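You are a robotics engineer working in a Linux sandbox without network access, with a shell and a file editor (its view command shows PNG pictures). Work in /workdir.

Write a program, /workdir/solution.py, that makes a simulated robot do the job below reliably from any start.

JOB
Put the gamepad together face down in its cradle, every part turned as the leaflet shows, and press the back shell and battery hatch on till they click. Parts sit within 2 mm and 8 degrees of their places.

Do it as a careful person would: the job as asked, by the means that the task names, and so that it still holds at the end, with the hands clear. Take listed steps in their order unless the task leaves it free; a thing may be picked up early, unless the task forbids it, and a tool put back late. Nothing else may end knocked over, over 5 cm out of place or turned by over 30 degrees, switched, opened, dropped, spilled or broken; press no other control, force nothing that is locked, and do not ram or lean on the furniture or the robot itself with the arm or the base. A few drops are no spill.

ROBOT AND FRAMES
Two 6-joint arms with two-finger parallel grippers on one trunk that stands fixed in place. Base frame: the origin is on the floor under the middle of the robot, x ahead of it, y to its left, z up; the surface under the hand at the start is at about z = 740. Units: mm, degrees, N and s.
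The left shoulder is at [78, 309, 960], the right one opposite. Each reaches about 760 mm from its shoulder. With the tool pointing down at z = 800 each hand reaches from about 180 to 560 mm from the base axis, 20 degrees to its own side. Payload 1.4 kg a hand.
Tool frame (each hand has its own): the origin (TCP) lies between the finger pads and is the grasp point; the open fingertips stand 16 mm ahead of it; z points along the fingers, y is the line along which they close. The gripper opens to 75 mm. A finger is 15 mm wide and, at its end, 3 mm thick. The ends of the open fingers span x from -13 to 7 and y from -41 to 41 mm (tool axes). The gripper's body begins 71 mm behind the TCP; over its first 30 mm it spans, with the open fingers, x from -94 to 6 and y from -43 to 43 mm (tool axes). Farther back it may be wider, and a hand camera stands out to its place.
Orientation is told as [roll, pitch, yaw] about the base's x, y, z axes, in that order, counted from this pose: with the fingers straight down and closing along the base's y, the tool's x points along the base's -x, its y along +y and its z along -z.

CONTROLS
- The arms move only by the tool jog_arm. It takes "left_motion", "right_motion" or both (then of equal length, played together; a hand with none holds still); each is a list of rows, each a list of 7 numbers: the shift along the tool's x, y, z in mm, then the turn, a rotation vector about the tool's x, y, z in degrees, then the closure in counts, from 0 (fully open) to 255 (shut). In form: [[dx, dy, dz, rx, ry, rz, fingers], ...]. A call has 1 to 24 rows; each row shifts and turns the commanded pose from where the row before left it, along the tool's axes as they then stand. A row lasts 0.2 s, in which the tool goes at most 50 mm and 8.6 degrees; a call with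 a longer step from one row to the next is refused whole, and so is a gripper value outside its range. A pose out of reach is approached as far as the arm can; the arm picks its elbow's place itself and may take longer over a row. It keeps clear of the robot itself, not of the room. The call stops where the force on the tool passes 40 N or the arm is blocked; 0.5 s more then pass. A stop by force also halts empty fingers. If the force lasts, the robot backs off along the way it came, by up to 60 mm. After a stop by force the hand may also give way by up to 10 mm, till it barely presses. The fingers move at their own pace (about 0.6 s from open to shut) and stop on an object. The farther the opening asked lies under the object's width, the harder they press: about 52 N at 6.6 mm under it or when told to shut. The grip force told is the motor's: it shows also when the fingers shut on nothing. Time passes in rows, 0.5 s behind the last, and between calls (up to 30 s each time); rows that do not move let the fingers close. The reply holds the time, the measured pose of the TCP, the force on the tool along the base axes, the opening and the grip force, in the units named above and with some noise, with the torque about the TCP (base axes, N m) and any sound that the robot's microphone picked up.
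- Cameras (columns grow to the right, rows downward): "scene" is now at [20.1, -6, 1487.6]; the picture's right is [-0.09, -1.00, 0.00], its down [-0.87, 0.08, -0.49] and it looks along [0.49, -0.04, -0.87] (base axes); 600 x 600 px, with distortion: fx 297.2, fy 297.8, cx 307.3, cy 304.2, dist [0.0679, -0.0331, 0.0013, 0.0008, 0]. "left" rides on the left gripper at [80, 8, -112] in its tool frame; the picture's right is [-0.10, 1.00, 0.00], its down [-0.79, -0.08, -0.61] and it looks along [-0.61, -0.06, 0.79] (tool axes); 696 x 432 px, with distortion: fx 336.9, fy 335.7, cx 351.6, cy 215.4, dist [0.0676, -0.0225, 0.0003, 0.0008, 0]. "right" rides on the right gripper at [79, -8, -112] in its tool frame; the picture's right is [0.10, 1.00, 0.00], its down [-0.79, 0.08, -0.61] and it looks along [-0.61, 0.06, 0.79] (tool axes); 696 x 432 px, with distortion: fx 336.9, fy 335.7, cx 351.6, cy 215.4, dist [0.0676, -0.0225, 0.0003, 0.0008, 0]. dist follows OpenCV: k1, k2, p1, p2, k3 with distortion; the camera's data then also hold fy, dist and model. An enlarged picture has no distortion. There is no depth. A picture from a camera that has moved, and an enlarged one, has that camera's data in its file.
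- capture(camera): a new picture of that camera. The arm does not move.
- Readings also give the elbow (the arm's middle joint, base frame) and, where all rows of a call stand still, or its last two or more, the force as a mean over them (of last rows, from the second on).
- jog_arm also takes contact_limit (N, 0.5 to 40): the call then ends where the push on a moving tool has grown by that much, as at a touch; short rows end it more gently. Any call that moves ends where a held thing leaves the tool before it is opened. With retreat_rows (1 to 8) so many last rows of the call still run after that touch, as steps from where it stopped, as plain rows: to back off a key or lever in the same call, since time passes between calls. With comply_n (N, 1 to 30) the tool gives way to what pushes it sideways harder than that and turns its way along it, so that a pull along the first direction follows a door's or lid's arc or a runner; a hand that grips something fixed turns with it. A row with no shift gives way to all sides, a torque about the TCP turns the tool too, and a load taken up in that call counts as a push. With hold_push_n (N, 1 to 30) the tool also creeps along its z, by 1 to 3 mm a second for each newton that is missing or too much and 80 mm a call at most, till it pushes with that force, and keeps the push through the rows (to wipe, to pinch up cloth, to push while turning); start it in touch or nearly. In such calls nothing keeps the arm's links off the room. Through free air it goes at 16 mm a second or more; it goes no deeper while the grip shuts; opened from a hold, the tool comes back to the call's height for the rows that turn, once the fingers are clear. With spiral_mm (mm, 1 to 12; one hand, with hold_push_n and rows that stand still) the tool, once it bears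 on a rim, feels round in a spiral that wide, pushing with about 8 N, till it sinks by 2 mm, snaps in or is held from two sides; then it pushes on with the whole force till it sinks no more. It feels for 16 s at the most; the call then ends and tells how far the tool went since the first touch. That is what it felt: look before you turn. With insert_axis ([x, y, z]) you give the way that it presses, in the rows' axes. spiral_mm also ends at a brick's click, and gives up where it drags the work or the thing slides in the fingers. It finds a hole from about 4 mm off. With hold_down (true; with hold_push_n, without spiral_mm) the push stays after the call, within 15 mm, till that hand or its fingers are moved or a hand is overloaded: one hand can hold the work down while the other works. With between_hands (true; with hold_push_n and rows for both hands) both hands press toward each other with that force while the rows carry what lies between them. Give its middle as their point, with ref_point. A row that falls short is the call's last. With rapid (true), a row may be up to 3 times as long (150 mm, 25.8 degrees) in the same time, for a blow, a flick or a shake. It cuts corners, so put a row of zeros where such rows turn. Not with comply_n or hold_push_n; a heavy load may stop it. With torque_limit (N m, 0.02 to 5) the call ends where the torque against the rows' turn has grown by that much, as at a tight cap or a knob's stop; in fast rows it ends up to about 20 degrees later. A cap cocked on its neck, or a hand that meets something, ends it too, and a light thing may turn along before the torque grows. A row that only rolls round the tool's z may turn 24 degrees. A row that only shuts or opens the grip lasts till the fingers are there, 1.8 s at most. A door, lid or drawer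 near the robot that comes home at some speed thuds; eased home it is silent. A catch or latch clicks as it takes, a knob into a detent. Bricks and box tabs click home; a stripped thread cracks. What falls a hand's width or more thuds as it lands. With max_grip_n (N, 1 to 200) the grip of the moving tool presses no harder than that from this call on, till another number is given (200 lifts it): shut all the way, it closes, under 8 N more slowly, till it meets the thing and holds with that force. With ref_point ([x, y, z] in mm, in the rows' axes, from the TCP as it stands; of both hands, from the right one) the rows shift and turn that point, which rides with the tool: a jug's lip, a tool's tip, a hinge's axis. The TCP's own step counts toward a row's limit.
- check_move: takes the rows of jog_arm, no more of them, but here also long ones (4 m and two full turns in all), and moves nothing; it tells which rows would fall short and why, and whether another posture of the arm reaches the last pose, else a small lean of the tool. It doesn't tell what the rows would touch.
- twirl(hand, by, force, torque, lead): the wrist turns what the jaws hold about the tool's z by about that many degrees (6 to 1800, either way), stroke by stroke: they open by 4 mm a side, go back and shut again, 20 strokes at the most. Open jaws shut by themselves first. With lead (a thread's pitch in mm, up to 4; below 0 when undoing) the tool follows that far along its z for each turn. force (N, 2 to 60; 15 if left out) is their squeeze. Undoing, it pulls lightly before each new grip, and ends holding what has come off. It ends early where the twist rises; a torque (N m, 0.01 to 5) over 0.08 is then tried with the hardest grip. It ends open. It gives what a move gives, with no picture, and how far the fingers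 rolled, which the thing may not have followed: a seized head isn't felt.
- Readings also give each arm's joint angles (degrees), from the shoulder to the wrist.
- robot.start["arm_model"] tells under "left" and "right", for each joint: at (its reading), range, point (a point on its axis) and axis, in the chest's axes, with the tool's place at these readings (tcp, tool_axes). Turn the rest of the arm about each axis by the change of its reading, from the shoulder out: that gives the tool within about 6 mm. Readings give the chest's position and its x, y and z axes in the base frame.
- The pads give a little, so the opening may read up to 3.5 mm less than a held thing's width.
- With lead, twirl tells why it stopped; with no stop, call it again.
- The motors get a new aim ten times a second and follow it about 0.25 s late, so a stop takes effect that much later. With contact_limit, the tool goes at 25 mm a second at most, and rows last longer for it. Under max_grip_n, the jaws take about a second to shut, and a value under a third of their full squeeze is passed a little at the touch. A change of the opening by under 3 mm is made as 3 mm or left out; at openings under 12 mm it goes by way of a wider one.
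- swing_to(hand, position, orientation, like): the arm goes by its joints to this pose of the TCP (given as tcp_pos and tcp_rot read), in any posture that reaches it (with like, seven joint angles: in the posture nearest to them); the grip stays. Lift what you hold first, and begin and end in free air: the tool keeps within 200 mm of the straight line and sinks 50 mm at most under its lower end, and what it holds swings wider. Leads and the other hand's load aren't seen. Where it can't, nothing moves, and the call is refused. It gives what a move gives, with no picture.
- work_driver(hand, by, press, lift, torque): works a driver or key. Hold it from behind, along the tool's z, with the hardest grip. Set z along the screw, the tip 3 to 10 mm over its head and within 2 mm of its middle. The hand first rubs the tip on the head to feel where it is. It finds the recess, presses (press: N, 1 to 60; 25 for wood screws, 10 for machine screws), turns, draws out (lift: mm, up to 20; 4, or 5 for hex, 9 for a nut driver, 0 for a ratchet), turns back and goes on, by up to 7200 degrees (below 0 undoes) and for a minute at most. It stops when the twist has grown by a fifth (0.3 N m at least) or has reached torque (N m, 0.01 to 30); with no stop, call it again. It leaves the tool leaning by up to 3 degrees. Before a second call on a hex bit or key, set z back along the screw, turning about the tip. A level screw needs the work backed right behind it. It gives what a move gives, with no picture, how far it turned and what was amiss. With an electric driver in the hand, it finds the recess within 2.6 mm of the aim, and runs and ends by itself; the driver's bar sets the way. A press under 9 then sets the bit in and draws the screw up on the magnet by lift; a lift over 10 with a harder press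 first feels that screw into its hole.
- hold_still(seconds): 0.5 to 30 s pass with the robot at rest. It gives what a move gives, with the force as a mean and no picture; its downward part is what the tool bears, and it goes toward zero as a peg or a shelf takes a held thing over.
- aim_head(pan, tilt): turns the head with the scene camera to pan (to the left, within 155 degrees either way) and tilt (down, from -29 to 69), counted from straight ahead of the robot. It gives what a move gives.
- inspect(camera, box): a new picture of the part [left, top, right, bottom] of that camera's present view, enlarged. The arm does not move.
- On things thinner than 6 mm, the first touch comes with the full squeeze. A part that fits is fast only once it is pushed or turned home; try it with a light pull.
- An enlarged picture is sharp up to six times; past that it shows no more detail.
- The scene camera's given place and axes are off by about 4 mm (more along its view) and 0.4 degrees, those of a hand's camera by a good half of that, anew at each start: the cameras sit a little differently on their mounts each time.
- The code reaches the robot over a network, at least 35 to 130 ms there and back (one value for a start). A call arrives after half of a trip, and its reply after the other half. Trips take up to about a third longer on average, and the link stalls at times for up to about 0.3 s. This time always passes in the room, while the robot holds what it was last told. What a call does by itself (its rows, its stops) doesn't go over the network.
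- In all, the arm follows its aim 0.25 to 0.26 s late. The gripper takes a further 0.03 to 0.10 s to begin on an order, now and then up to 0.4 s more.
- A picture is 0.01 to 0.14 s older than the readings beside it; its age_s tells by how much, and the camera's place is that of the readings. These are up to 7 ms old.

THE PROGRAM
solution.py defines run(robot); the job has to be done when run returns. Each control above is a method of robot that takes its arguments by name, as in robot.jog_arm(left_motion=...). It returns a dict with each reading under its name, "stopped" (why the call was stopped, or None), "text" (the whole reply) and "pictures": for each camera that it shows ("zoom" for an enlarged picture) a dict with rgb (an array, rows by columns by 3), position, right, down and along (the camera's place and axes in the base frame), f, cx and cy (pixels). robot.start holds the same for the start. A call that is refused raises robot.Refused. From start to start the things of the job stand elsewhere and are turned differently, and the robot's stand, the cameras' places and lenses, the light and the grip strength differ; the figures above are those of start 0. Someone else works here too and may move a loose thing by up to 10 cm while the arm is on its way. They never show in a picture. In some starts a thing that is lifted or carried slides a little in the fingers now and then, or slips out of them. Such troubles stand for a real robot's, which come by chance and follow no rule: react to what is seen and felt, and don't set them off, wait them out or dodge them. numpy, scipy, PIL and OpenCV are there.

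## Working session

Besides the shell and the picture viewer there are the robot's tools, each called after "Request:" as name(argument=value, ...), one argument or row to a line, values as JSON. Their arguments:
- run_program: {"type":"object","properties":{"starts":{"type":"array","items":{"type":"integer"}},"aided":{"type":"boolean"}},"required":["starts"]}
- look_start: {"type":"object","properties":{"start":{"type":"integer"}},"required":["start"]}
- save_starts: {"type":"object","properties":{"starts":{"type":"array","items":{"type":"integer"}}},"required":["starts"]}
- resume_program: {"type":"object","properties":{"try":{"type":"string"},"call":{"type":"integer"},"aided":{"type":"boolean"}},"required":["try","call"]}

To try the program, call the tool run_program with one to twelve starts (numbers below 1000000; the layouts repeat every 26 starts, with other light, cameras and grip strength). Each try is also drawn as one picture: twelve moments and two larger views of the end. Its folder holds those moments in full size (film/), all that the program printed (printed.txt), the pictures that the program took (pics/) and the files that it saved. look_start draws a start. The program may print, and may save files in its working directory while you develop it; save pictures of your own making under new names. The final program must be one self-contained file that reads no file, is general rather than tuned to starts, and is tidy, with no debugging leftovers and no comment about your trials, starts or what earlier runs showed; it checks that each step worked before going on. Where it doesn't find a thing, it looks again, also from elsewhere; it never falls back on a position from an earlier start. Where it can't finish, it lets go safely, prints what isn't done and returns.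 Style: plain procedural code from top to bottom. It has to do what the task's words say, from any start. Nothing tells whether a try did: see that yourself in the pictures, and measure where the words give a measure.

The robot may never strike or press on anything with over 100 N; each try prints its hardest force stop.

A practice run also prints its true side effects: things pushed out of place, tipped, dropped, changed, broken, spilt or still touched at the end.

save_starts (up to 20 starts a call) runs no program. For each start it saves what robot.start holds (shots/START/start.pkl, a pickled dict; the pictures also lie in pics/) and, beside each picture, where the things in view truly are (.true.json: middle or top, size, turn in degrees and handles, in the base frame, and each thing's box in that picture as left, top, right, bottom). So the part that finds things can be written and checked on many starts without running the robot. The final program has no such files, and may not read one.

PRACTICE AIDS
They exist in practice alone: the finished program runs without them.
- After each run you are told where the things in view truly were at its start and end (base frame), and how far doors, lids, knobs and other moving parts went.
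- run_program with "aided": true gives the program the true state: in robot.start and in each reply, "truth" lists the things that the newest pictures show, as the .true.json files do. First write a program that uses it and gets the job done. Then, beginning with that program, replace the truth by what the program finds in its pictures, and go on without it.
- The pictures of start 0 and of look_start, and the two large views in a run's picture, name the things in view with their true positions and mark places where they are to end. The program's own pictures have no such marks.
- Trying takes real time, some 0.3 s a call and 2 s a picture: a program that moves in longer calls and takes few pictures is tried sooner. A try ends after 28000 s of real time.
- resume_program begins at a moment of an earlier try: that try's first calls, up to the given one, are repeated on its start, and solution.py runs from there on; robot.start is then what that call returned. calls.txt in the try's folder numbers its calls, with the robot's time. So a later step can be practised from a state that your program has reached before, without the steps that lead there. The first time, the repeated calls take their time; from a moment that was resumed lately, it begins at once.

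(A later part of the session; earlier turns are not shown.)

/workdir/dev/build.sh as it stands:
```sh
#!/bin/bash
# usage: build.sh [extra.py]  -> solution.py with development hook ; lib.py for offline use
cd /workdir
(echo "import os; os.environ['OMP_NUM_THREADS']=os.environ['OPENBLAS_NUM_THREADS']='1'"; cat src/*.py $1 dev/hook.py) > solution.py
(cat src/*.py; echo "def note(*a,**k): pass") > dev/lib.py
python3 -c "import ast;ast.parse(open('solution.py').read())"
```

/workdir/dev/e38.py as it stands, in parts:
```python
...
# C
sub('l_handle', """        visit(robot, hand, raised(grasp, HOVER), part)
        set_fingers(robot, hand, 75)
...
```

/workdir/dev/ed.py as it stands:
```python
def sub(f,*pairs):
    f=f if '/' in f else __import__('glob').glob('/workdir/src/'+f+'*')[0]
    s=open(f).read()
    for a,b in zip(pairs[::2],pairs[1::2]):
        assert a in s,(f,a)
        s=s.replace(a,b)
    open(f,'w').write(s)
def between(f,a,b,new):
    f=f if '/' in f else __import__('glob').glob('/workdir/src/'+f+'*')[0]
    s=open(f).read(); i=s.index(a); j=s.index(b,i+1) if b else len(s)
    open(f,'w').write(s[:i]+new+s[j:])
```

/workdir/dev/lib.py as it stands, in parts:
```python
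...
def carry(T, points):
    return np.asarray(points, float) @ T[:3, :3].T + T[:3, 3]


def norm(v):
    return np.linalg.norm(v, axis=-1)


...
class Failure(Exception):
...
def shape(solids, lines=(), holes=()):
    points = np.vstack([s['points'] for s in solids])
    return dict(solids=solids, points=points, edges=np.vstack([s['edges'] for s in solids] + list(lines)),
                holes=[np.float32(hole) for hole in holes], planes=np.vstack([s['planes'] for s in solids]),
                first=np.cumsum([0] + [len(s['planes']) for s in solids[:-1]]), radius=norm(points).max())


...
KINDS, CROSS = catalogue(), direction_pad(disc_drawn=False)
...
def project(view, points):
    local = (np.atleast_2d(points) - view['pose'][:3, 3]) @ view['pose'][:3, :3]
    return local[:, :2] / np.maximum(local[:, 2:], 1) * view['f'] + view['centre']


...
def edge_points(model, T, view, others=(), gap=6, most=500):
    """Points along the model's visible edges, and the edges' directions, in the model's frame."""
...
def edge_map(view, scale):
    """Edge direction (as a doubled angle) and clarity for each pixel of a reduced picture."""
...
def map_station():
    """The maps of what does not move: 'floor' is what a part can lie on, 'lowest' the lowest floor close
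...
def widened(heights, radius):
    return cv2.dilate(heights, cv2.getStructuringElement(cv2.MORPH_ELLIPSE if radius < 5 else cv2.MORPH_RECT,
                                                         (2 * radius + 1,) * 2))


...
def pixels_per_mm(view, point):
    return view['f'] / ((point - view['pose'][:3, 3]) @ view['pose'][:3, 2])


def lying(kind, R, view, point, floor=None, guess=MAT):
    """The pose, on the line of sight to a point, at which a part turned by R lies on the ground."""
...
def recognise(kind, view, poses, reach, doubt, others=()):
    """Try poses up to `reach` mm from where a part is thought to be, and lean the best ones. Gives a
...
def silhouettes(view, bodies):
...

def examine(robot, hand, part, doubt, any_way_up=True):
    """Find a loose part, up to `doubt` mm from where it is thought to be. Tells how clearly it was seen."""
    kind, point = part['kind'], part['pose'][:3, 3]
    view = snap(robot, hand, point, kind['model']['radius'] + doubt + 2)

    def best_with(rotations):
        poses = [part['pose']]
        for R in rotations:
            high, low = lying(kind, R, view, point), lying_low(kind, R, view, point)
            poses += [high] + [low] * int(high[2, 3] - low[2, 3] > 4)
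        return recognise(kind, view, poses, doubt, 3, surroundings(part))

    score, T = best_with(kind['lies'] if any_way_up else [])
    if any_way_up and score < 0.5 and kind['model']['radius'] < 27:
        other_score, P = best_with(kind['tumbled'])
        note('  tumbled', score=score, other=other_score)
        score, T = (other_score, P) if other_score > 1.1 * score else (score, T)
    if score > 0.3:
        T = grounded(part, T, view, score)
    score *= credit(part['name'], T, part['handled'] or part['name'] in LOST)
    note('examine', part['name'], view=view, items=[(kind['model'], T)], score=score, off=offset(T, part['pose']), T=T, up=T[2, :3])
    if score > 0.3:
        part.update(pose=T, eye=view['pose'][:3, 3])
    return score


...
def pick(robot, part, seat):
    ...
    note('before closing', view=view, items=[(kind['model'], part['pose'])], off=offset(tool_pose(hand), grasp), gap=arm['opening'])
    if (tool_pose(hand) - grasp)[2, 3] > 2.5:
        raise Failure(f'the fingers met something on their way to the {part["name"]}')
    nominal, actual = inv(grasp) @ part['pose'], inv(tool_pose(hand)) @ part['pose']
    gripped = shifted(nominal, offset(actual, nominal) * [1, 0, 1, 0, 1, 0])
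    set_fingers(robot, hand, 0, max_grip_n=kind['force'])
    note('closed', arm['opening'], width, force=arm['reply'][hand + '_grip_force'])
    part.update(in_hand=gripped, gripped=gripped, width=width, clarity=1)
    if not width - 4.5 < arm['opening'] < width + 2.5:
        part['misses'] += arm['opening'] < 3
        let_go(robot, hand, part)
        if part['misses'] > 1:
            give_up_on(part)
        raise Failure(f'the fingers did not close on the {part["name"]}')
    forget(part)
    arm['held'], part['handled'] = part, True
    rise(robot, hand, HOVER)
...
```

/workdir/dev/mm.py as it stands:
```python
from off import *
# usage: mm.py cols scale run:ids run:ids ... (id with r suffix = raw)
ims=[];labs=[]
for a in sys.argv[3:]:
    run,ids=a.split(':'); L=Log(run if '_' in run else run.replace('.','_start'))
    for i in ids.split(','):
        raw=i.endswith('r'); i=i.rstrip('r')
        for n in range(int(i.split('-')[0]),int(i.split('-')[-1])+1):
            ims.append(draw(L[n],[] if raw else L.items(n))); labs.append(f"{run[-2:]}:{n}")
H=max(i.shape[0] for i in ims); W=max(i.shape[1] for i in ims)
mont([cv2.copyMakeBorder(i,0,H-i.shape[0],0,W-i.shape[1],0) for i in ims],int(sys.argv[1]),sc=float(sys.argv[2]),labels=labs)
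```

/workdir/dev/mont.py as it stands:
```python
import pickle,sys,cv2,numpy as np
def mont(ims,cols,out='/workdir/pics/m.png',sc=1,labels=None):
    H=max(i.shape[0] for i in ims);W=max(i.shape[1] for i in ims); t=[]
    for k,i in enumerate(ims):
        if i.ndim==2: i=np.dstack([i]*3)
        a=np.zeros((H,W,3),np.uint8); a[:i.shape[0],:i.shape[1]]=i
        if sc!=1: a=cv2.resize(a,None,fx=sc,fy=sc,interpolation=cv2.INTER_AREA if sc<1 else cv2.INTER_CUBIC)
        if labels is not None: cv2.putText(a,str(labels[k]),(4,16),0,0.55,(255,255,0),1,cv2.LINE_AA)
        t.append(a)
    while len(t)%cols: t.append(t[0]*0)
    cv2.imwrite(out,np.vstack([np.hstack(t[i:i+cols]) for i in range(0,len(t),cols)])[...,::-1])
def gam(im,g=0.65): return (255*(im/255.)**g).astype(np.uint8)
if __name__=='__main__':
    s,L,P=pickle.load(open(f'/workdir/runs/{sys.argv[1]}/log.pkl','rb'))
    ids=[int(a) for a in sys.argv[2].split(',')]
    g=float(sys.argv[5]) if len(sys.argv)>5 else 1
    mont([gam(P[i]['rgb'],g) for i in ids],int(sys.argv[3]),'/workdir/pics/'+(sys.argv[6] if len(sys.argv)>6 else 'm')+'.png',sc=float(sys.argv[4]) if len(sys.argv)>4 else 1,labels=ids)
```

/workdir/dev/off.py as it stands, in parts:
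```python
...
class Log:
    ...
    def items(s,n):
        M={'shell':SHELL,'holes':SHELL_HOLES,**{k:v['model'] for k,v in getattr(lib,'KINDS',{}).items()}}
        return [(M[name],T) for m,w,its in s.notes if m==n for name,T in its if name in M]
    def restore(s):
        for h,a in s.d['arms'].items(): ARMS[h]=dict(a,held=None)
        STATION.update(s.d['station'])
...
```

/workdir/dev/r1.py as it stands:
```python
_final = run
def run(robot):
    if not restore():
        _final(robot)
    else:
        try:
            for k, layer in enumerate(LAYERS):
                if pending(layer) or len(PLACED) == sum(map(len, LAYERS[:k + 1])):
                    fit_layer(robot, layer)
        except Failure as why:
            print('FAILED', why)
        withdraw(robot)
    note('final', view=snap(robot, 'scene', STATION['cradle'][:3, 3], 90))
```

```bash
cd /workdir; cut -c1-210 runs/039_start14/notes.txt | grep -v "step\|base\|flat\|observed\|sink\|dipped\|held" | head -100
```

```text
c129 examine red button #0 score=0.53 off=[-2.31 -2.51 0.02 -178.33 -14.02 1.43] T=[222.53 215.01 747.09 0.56 0.5 2.06] up=[-0.01 0.01 1]
c129 plan red button left True cost=2.65 pick=0.95 lift=2.48 width=13.20 q=[-37.36 34.12 126.13 41.49 83.8 20.11] lean=[20.73 -0.14]
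c132 examine red button #1 score=0.58 off=[1.99 0.19 0.15 -3.52 -2.29 -5.41] T=[224.53 215.2 747.25 -2.98 -1.75 -3.36] up=[0.03 -0.05 1]
c132 plan red button left True cost=2.56 pick=0.86 lift=2.48 width=13.20 q=[-38.07 29.77 130.92 36.46 83.76 25.01] lean=[16.54 0.13]
c139 before closing #2 off=[-0.54 0.36 -0.4 0.03 0.23 -0.36] gap=27.00
c140 closed 9.10 13.20 force=32.30
c142 insert red button cost=1.25 lift=0.00 q=[-34.66 61.63 65.72 58.6 111.6 -78.69] slant=11.10
c158 BLOCKED beside=0.42 height=7.31
c168 BLOCKED beside=0.22 height=7.45
c181 BLOCKED beside=0.88 height=7.27
c191 BLOCKED beside=2.22 height=6.95
c202 BLOCKED beside=0.69 height=7.22
c221 BLOCKED beside=1.49 height=6.58
c222 NOT DONE
c222 put down cost=7.13 pose=[387.86 232.08 757.05 0 0 -45] lift=0.30 tilt=0
c232 examine red button #24 score=0.58 off=[-4.41 -0.04 0 0.36 0.85 4.84] T=[383.34 231.26 757.08 -0.36 0.46 -39.92] up=[-0.01 -0.01 1]
c232 plan red button left True cost=2.07 pick=1.03 lift=1.02 width=13.20 q=[-9.76 35.03 109.62 33.45 89.66 -14.32] lean=[-4.44 -0.13]
c235 examine red button #25 score=0.33 off=[-0.12 -0.66 0.26 0.65 -6.07 5.36] T=[383.22 230.6 757.35 2.34 -5.13 -34.54] up=[0.07 0.06 1]
c235 plan red button left True cost=2.26 pick=0.92 lift=0.60 width=13.20 q=[-9.54 33.93 111.34 31.83 89.08 -19.42] lean=[-5.54 -0.31]
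c242 before closing #26 off=[-1.23 0.45 -1.21 0.13 0.19 0.11] gap=26.00
c243 closed 12.00 13.20 force=19.90
c245 NOT DONE
c245 put down cost=7.11 pose=[387.86 232.08 757.05 -0 -0 -135] lift=0.30 tilt=0
c253 examine red button #29 score=0.56 off=[-4.43 -2.54 -0.58 -0.09 0.27 2.04] T=[382.37 229.25 757.09 -0.72 -0.5 -132.79] up=[0.01 0 1]
c253 plan red button left True cost=2.15 pick=1.11 lift=1.02 width=13.20 q=[-12.59 34.66 110.16 33.02 92.61 15.59] lean=[-4.95 -0.69]
c256 examine red button #30 score=0.39 off=[0.57 1.81 0.32 -4.18 -5.65 -2.94] T=[382.94 231.06 757.41 3.74 -8.27 -135.56] up=[-0 0.12 0.99]
c256 plan red button left True cost=2.63 pick=1.59 lift=1.02 width=13.20 q=[-12.05 29.24 118.99 23.99 97.06 33.63] lean=[-12.09 0.27]
c259 examine red button #31 score=0.35 off=[0.15 0.63 0.23 -6.64 -1.48 14.47] T=[383.09 231.69 757.65 3.14 -15.43 -120.41] up=[0.07 0.21 0.97]
c259 plan red button left True cost=3.37 pick=1.47 lift=2.50 width=13.20 q=[-12.71 32.1 114.15 29.91 95.54 33.55] lean=[-7.98 -0.67]
c266 before closing #32 off=[0.27 -0.33 -0.06 0.04 -0.08 0.03] gap=25.80
c267 closed 9.20 13.20 force=21.40
c269 insert red button cost=2.08 lift=2.20 q=[-55.11 53.6 75.3 52.52 85.9 95.18] slant=26.91
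c286 BLOCKED beside=1.76 height=8.12
c301 BLOCKED beside=0.57 height=8.05
c312 BLOCKED beside=1.13 height=8.04
c326 BLOCKED beside=1.71 height=8.06
c339 BLOCKED beside=1.57 height=7.90
c352 BLOCKED beside=0.62 height=7.95
c353 NOT DONE
c353 put down cost=7.03 pose=[387.86 232.08 757.05 -0 -0 -165] lift=0.30 tilt=0
c361 examine red button #54 score=0.54 off=[-2.29 -3.24 -0.91 24.64 -177.95 -0.56] T=[387.49 229.74 757.01 -179.99 -1.21 0.04] up=[-0 -0 -1]
c361 plan red button left False cost=29.24 pick=8.11 lift=3.18 width=13.20 q=[-29.03 29.24 134.76 0.76 43.36 -66.72] lean=[-49.99 0.02]
c364 examine red button #55 score=0.52 off=[0.14 -1.7 -0.01 -0 -0.03 -11.35] T=[387.62 228.04 757 -179.22 16.6 -0.02] up=[0 -0 -1]
c364 plan red button left False cost=28.84 pick=7.71 lift=3.18 width=13.20 q=[-29.61 30.62 131.39 7.21 42.24 -72.76] lean=[-50.01 -0]
c373 before closing #56 off=[0.63 -0.37 0.53 -0.12 -0.14 0.03] gap=26.70
c374 closed 12.20 13.20 force=12.40
c376 NOT DONE
c376 put down cost=21.22 pose=[387.86 232.08 756.6 87.75 23.51 -23.51] lift=0.39 tilt=0
c387 examine red button #59 score=0.53 off=[-0.55 0.55 -1.73 -0.88 0.51 -3.41] T=[389.69 233.9 756.59 88.67 20.75 -26.37] up=[-0.5 0.87 0]
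c387 plan red button left False cost=15.34 pick=1.63 lift=0.09 width=13.20 q=[-30.87 49.12 99.27 48.49 64.3 59.96] lean=[29.99 0]
c390 examine red button #60 score=0.57 off=[0.77 -0.19 0.01 0.92 14.97 0.36] T=[390.46 233.71 756.6 86.18 32.82 -37.73] up=[-0.71 0.71 0]
c390 plan red button left False cost=14.82 pick=1.11 lift=0.08 width=13.20 q=[-30.78 49.39 98.72 48.9 64.36 59.66] lean=[30 0]
c400 before closing #61 off=[0.59 0.17 1.33 -0.18 -0.81 0.84] gap=27.00
c401 closed 12.00 13.20 force=15.90
c403 NOT DONE
c403 put down cost=14.21 pose=[387.86 232.08 757.05 3.98 3.05 -14.98] lift=0.57 tilt=5
c411 examine red button #64 score=0.66 off=[-2.75 0.79 -0.01 -3.77 -4.14 20.81] T=[382.78 232.91 757.05 0 0.02 6.14] up=[-0 0 1]
c411 plan red button left True cost=2.29 pick=1.25 lift=1.02 width=13.20 q=[-7.4 33.45 112.32 32.99 87.22 -42.93] lean=[-4.99 0.01]
c414 examine red button #65 score=0.50 off=[1.41 -0.68 0 -0.01 0 3.61] T=[384.19 232.23 757.06 -0.01 0.02 9.75] up=[-0 -0 1]
c414 plan red button left True cost=1.89 pick=0.84 lift=1.02 width=13.20 q=[-7.25 33.52 112.2 33.25 87.02 -46.4] lean=[-4.98 0]
c420 before closing #66 off=[0.62 -0.11 0.46 -0 -0.24 -0.72] gap=27.00
c421 closed 12.20 13.20 force=12.10
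c423 insert red button cost=1.15 lift=0.59 q=[-43.97 55.46 70.26 56.15 85.24 -88.71] slant=37.90
c439 SEAT red button #72 score=0.66 off=[0.43 0.33 0 -0.01 0.01 -0] free=0.66 free_off=[0.35 0.23 0.1 -1.27 0.7 -8.51]
c439 SEATED
c442 final #73
```

```bash
cd /workdir/dev; python3 mm.py 4 0.5 039.14:0r,1r,2r,3r,24r,25r,29r,30r,31r,32r,33r,54r
```

```text
(no output)
```

View /workdir/pics/m.png

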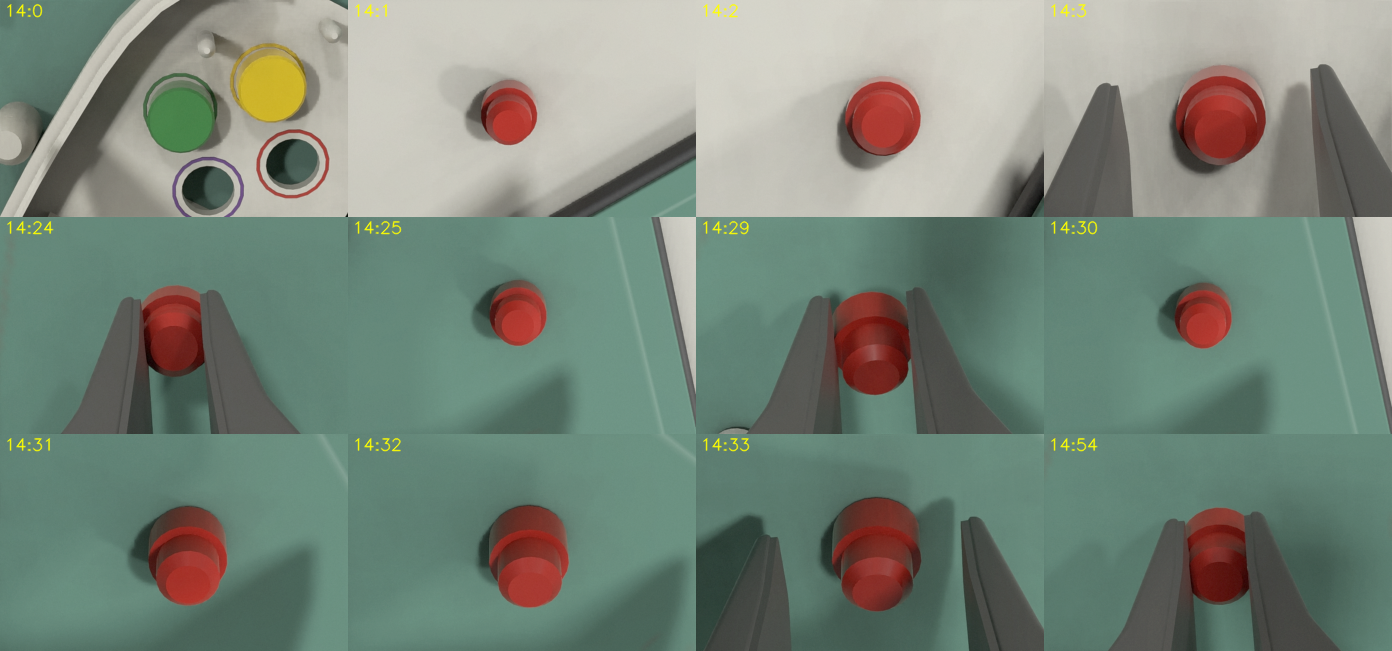

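```bash
cd /workdir/dev; cat off.py; ls /workdir/runs/039_start14/pics | head -5; ls *.py | tr '\n' ' '
```

```text
import os; os.environ['OMP_NUM_THREADS']=os.environ['OPENBLAS_NUM_THREADS']='1'
import lib, pickle, glob, json, sys, time
from lib import *
from mont import mont, gam
np.set_printoptions(precision=2,suppress=True,linewidth=220)
for f in glob.glob('/workdir/pics/m*.png'): os.remove(f) if time.time()-os.path.getmtime(f)>45 else 0
def rundir(run): return run if run.startswith('/') else sorted(glob.glob(f'/workdir/runs/{run}*'))[0]
class Log:
    def __init__(s,run):
        s.dir=rundir(run); s.d=pickle.load(open(s.dir+'/log.pkl','rb')); s.views=s.d['views']; s.notes=s.d['notes']; s.files=sorted(glob.glob(s.dir+'/pics/*_zoom.png'),key=lambda f:int(os.path.basename(f).split('_')[0]))
    def __getitem__(s,n):
        v=dict(s.views[n]); v['rgb']=cv2.imread(s.files[n])[...,::-1].copy()
        v['blockers']=[(gripper(v['opening']),v['tool'])] if 'tool' in v else []
        return v
    def items(s,n):
        M={'shell':SHELL,'holes':SHELL_HOLES,**{k:v['model'] for k,v in getattr(lib,'KINDS',{}).items()}}
        return [(M[name],T) for m,w,its in s.notes if m==n for name,T in its if name in M]
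    def restore(s):
        for h,a in s.d['arms'].items(): ARMS[h]=dict(a,held=None)
        STATION.update(s.d['station'])
def draw(view,items,g=0.7,others=(),im=None):
    im=gam(view['rgb'],g) if im is None else im; cols=[(255,0,0),(0,255,255),(255,255,0),(255,0,255)]
    for k,(M,T) in enumerate(items):
        P,D=edge_points(M,T,view,others,gap=4,most=1200)
        if len(P):
            for u,v in project(view,carry(T,P)): cv2.circle(im,(int(round(u*16)),int(round(v*16))),8,cols[k%4],-1,cv2.LINE_AA,4)
    return im
def p6(T): return np.r_[T[:3,3],rotvec(T[:3,:3])]
def ortho(view,T,z,xr,yr,s=5,g=0.6,grid=10):
    """x up, y left"""
    xs=np.arange(xr[1],xr[0],-1/s); ys=np.arange(yr[1],yr[0],-1/s); Y,X=np.meshgrid(ys,xs)
    uv=project(view,carry(T,np.c_[X.ravel(),Y.ravel(),np.full(X.size,z)])).reshape(*X.shape,2).astype(np.float32)
    im=gam(cv2.remap(view['rgb'],uv,None,cv2.INTER_CUBIC),g)
    for x in range(int(np.ceil(xr[0]/grid))*grid,xr[1],grid):
        for y in range(int(np.ceil(yr[0]/grid))*grid,yr[1],grid):
            cv2.drawMarker(im,(int((yr[1]-y)*s),int((xr[1]-x)*s)),(255,0,0) if x and y else (0,255,255),cv2.MARKER_CROSS,5)
    return im
if __name__=='__main__':
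    L=Log(sys.argv[1]); ids=[]
    for a in sys.argv[2].split(','): ids+=list(range(int(a.split('-')[0]),int(a.split('-')[-1])+1))
    cols=int(sys.argv[3]) if len(sys.argv)>3 else 3; sc=float(sys.argv[4]) if len(sys.argv)>4 else 0.66
    mont([draw(L[i],L.items(i) if len(sys.argv)<=5 else []) for i in ids],cols,sc=sc,labels=ids)
151_zoom.json
151_zoom.png
155_zoom.json
155_zoom.png
158_zoom.json
an1.py an10.py an11.py an12.py an13.py an14.py an15.py an16.py an17.py an18.py an19.py an2.py an20.py an21.py an22.py an23.py an24.py an3.py an4.py an5.py an6.py an8.py an9.py ba1.py ba2.py ba3.py base0.py bf.py bl.py bund.py bundle.py cal1.py cal2.py cal3.py cal4.py cal5.py ck.py drift.py drift2.py drift3.py e33.py e34.py e35.py e36.py e37.py e38.py ed.py ev.py fin.py hook.py inhole.py ins.py j1.py j2.py j3.py j4.py j5.py j6.py j7.py k1.py kin0.py lib.py lib_old.py mm.py mo.py mont.py mot.py mv.py off.py pa.py parts.py parts2.py parts3.py picks.py plot.py pr1.py pr2.py pr3.py pr4.py r1.py r10.py r2.py r3.py r4.py r5.py r6.py r7.py r8.py r9.py resid.py resid2.py resid3.py t.py t1.py t12.py t13.py t14.py t15.py t16.py t17.py t18.py t19.py t20.py t21.py t22.py t23.py t24.py t25.py t26.py t27.py t8.py t9.py tc.py tm2.py tp.py tp2.py tp3.py ts.py ts2.py tx.py util.py vis.py 
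```

```bash
cd /workdir/dev; cat > u1.py <<'EOF'
from off import *
def explained(model,T,view):
    near=np.zeros(view['rgb'].shape[:2],np.uint8)
    u,v=np.int32(project(view,carry(T,edge_points(model,T,view,gap=1.5,most=2000)[0])).round()).T
    near[v,u]=1
    near=widened(near,int(0.35*pixels_per_mm(view,T[:3,3]))+2)>0
    s=norm(edge_map(view,1)); s=(s-0.15).clip(0)
    inside=silhouettes(view,[(model,T)])>0
    return s[near].sum()/max(s[near|inside].sum(),1e-6)
rows=[]
for run in sys.argv[1:]:
    L=Log(run); L.restore(); map_station()
    shift=len(L.files)-len(L.views)
    if shift: L.files=L.files[shift:]
    for n,w,its in L.notes:
        if w[0]=='examine' and w[1].endswith('button') and not w[1].startswith('sh'):
            kind=KINDS[w[1]]; T=its[0][1]; view=L[n]; out=[]
            for up in (1,-1):
                poses=[lying(kind,R,view,T[:3,3]) for R in kind['lies'] if R[2,2]*up>0.9]
                sc,P=recognise(kind,view,poses,5,3)
                out+=[sc,explained(kind['model'],P,view),P[2,2]]
            sight=T[:3,3]-view['pose'][:3,3]
            print(run,n,w[1][:6],'was',round(T[2,2],2),'view',round(np.degrees(np.arccos(-sight[2]/norm(sight)))),np.array(out),'ratio %.2f %.2f'%(out[0]/out[3],out[0]*out[1]/out[3]/out[4]),flush=True)
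EOF
python3 u1.py 039_start14 036_start15 036_start16
```

```text
039_start14 0 red bu was 1.0 view 17 [ 0.52  0.44  1.    0.56  0.7  -1.  ] ratio 0.92 0.59
039_start14 1 red bu was 1.0 view 10 [ 0.6   0.52  1.    0.55  0.71 -1.  ] ratio 1.08 0.80
039_start14 24 red bu was 1.0 view 16 [ 0.57  0.57  1.    0.57  0.77 -1.  ] ratio 1.02 0.75
039_start14 25 red bu was 1.0 view 31 [ 0.3   0.53  0.99  0.42  0.71 -1.  ] ratio 0.73 0.54
039_start14 29 red bu was 1.0 view 17 [ 0.55  0.56  1.    0.56  0.77 -1.  ] ratio 0.99 0.72
039_start14 30 red bu was 0.99 view 31 [ 0.3   0.51  0.98  0.54  0.75 -1.  ] ratio 0.56 0.38
039_start14 31 red bu was 0.97 view 37 [ 0.36  0.53  0.96  0.58  0.77 -1.  ] ratio 0.61 0.43
039_start14 54 red bu was -1.0 view 17 [ 0.55  0.51  1.    0.55  0.77 -1.  ] ratio 1.00 0.66
039_start14 55 red bu was -1.0 view 71 [ 0.21  0.49  0.99  0.41  0.63 -1.  ] ratio 0.50 0.39
039_start14 59 red bu was 0.0 view 17 [ 0.24  0.47  1.    0.2   0.83 -1.  ] ratio 1.17 0.66
039_start14 60 red bu was 0.0 view 2 [ 0.22  0.58  1.    0.19  0.64 -0.85] ratio 1.19 1.08
039_start14 64 red bu was 1.0 view 17 [ 0.66  0.78  1.    0.49  0.98 -1.  ] ratio 1.34 1.07
039_start14 65 red bu was 1.0 view 31 [ 0.5   0.69  1.    0.29  0.76 -1.  ] ratio 1.68 1.52
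036_start15 32 yellow was 1.0 view 18 [ 0.7   0.6   1.    0.47  0.81 -1.  ] ratio 1.50 1.10
036_start15 33 yellow was 1.0 view 27 [ 0.64  0.61  1.    0.33  0.71 -0.99] ratio 1.91 1.65
036_start15 41 green  was 1.0 view 18 [ 0.66  0.68  1.    0.46  0.85 -1.  ] ratio 1.44 1.15
036_start15 42 green  was 1.0 view 31 [ 0.69  0.64  1.    0.4   0.66 -1.  ] ratio 1.72 1.67
036_start15 50 red bu was 1.0 view 57 [ 0.64  0.63  1.    0.25  0.52 -0.94] ratio 2.54 3.09
036_start15 51 red bu was 1.0 view 60 [ 0.6   0.54  1.    0.24  0.55 -0.93] ratio 2.47 2.43
036_start15 55 red bu was 1.0 view 17 [ 0.66  0.65  1.    0.48  0.82 -1.  ] ratio 1.37 1.08
036_start15 56 red bu was 1.0 view 27 [ 0.58  0.6   1.    0.33  0.66 -1.  ] ratio 1.74 1.59
036_start15 64 purple was 1.0 view 17 [ 0.6   0.59  1.    0.39  0.82 -1.  ] ratio 1.56 1.13
036_start15 65 purple was 1.0 view 27 [ 0.46  0.5   1.    0.26  0.57 -1.  ] ratio 1.77 1.55
036_start15 73 menu b was 1.0 view 22 [ 0.76  0.52  1.    0.58  0.53 -1.  ] ratio 1.30 1.28
036_start15 74 menu b was 1.0 view 27 [ 0.71  0.8   1.    0.37  0.65 -0.94] ratio 1.90 2.35
036_start15 82 menu b was 1.0 view 17 [ 0.63  0.51  1.    0.43  0.64 -0.99] ratio 1.46 1.15
036_start15 83 menu b was 1.0 view 27 [ 0.58  0.69  1.    0.36  0.66 -1.  ] ratio 1.61 1.68
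036_start15 91 white  was 1.0 view 38 [ 0.62  0.69  1.    0.29  0.66 -0.99] ratio 2.13 2.23
036_start15 92 white  was 1.0 view 43 [ 0.69  0.69  1.    0.29  0.67 -0.99] ratio 2.38 2.47
036_start16 33 yellow was 1.0 view 33 [ 0.64  0.72  1.    0.34  0.75 -1.  ] ratio 1.91 1.81
036_start16 34 yellow was 1.0 view 9 [ 0.6   0.74  1.    0.41  0.87 -1.  ] ratio 1.46 1.24
036_start16 35 yellow was 1.0 view 11 [ 0.58  0.69  1.    0.34  0.82 -1.  ] ratio 1.70 1.43
036_start16 43 green  was -1.0 view 18 [ 0.62  0.48  1.    0.67  0.76 -1.  ] ratio 0.93 0.58
036_start16 44 green  was -1.0 view 70 [ 0.06  0.36  1.    0.04  0.83 -1.  ] ratio 1.43 0.62
036_start16 45 green  was 1.0 view 17 [ 0.06  0.61  1.    0.05  0.9  -1.  ] ratio 1.25 0.84
036_start16 46 green  was 0.1 view 22 [ 0.05  0.8   1.    0.04  0.84 -1.  ] ratio 1.04 0.99
036_start16 58 green  was -1.0 view 19 [ 0.47  0.39  1.    0.55  0.68 -1.  ] ratio 0.85 0.49
036_start16 59 green  was -1.0 view 71 [ 0.25  0.45  0.99  0.43  0.55 -1.  ] ratio 0.60 0.49
036_start16 63 green  was -0.0 view 17 [ 0.14  0.35  1.    0.16  0.48 -1.  ] ratio 0.86 0.62
036_start16 64 green  was 0.0 view 5 [ 0.2   0.36  1.    0.2   0.55 -1.  ] ratio 0.99 0.64
036_start16 68 green  was 1.0 view 18 [ 0.58  0.66  1.    0.41  0.88 -1.  ] ratio 1.43 1.08
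036_start16 69 green  was 1.0 view 32 [ 0.53  0.67  1.    0.32  0.66 -0.99] ratio 1.66 1.67
036_start16 80 red bu was 1.0 view 18 [ 0.74  0.74  1.    0.52  0.94 -1.  ] ratio 1.42 1.12
036_start16 81 red bu was 1.0 view 27 [ 0.46  0.57  1.    0.25  0.6  -1.  ] ratio 1.82 1.73
036_start16 89 purple was 1.0 view 48 [ 0.62  0.7   1.    0.26  0.71 -0.99] ratio 2.37 2.34
036_start16 90 purple was 1.0 view 48 [ 0.56  0.67  1.    0.25  0.67 -0.99] ratio 2.28 2.27
036_start16 91 purple was 0.99 view 11 [ 0.4   0.74  0.98  0.27  0.84 -1.  ] ratio 1.49 1.31
036_start16 99 menu b was 1.0 view 18 [ 0.68  0.55  1.    0.59  0.56 -1.  ] ratio 1.16 1.14
036_start16 100 menu b was 1.0 view 36 [ 0.71  0.76  1.    0.44  0.7  -0.96] ratio 1.62 1.76
036_start16 108 menu b was 0.71 view 17 [ 0.39  0.68  1.    0.37  0.72 -1.  ] ratio 1.04 0.98
036_start16 109 menu b was 0.34 view 18 [ 0.4   0.61  0.99  0.38  0.73 -0.81] ratio 1.05 0.87
036_start16 110 menu b was -0.03 view 18 [ 0.38  0.71  1.    0.19  0.57 -0.87] ratio 2.00 2.49
036_start16 122 menu b was 1.0 view 19 [ 0.6   0.77  1.    0.42  0.79 -1.  ] ratio 1.41 1.38
036_start16 123 menu b was 1.0 view 35 [ 0.5   0.75  1.    0.3   0.57 -0.9 ] ratio 1.66 2.18
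036_start16 131 white  was 1.0 view 38 [ 0.75  0.72  1.    0.43  0.76 -1.  ] ratio 1.75 1.65
036_start16 132 white  was 1.0 view 43 [ 0.77  0.75  1.    0.38  0.74 -1.  ] ratio 2.06 2.09
```

```bash
cd /workdir; python3 - <<'EOF'
import glob,re,numpy as np,collections
D=collections.defaultdict(list)
for f in sorted(glob.glob('runs/03[0-9]_start*/notes.txt')):
    name=None
    for l in open(f):
        w=l.split()
        if w[1]=='plan': name=' '.join(w[2:4]) if w[3] not in('left','right') else w[2]
        if w[1]=='closed':
            o,wd,F=float(w[2]),float(w[3]),float(w[4][6:])
            key='button' if name.endswith('button') and name.split()[0] not in('menu','shoulder') else name
            if o>3: D[key].append((round(wd-o,1),round(F)))
for k,v in D.items():
    a=np.array(v); print(k,len(a),'pct',np.percentile(a[:,0],[0,5,50,95,100]).round(1),'F',np.percentile(a[:,1],[5,50,95]),'big',sorted(x for x in v if x[0]>np.median(a[:,0])+1.0))
EOF
```

```text
button 171 pct [-0.3  0.7  1.1  1.3  4.2] F [ 9. 13. 20.] big [(4.0, 21), (4.1, 32), (4.2, 30)]
menu button 76 pct [-0.8  0.4  0.8  1.2  5.6] F [10.5 16.  41. ] big [(4.5, 14), (5.6, 14), (5.6, 22)]
direction pad 28 pct [0.7 0.9 1.4 1.6 1.6] F [ 8.7  13.   14.65] big []
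shoulder button 71 pct [-0.1  0.1  0.3  0.6  0.8] F [ 9. 18. 24.] big []
large pad 64 pct [0.2 0.2 0.4 0.6 0.7] F [ 7.  9. 11.] big []
small pad 40 pct [ 0.1  0.1  0.4  0.7 24.2] F [ 6.  7. 11.] big [(24.2, 7)]
motor 65 pct [0.3 0.4 0.6 1.3 1.6] F [10. 14. 16.] big []
circuit board 27 pct [0.3 0.3 0.7 0.8 0.8] F [16. 17. 19.] big []
back shell 33 pct [0.5 0.5 0.8 1.1 1.3] F [26. 27. 31.] big []
cell 64 pct [-5.1  0.1  0.5  1.   1.2] F [ 8. 10. 15.] big []
hatch 27 pct [0.  0.  0.2 0.3 0.4] F [16. 17. 20.] big []
```

```bash
cd /workdir/dev; cat > e39.py <<'EOF'
from ed import *
sub('l_handle', "if not width - 4.5 < arm['opening'] < width + 2.5:", "if abs(arm['opening'] - width) > 2.6:")
sub('l_handle', '''def examine(robot, hand, part, doubt, any_way_up=True):
    """Find a loose part, up to `doubt` mm from where it is thought to be. Tells how clearly it was seen."""
''', '''def examine(robot, hand, part, doubt, first_look=True):
    """Find a loose part, up to `doubt` mm from where it is thought to be. Tells how clearly it was seen.
    A poor match widens the search to other ways in which it may lie."""
''', '''    score, T = best_with(kind['lies'] if any_way_up else [])
    if any_way_up and score < 0.5 and kind['model']['radius'] < 27:
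        other_score, P = best_with(kind['tumbled'])
''', '''    score, T = best_with(kind['lies'] if first_look else [])
    if score < 0.5 and kind['model']['radius'] < 27:
        other_score, P = best_with(kind['tumbled' if first_look else 'lies'])
''')
EOF
python3 e39.py; cd ..; dev/build.sh dev/r1.py
```

```text
(no output)
```

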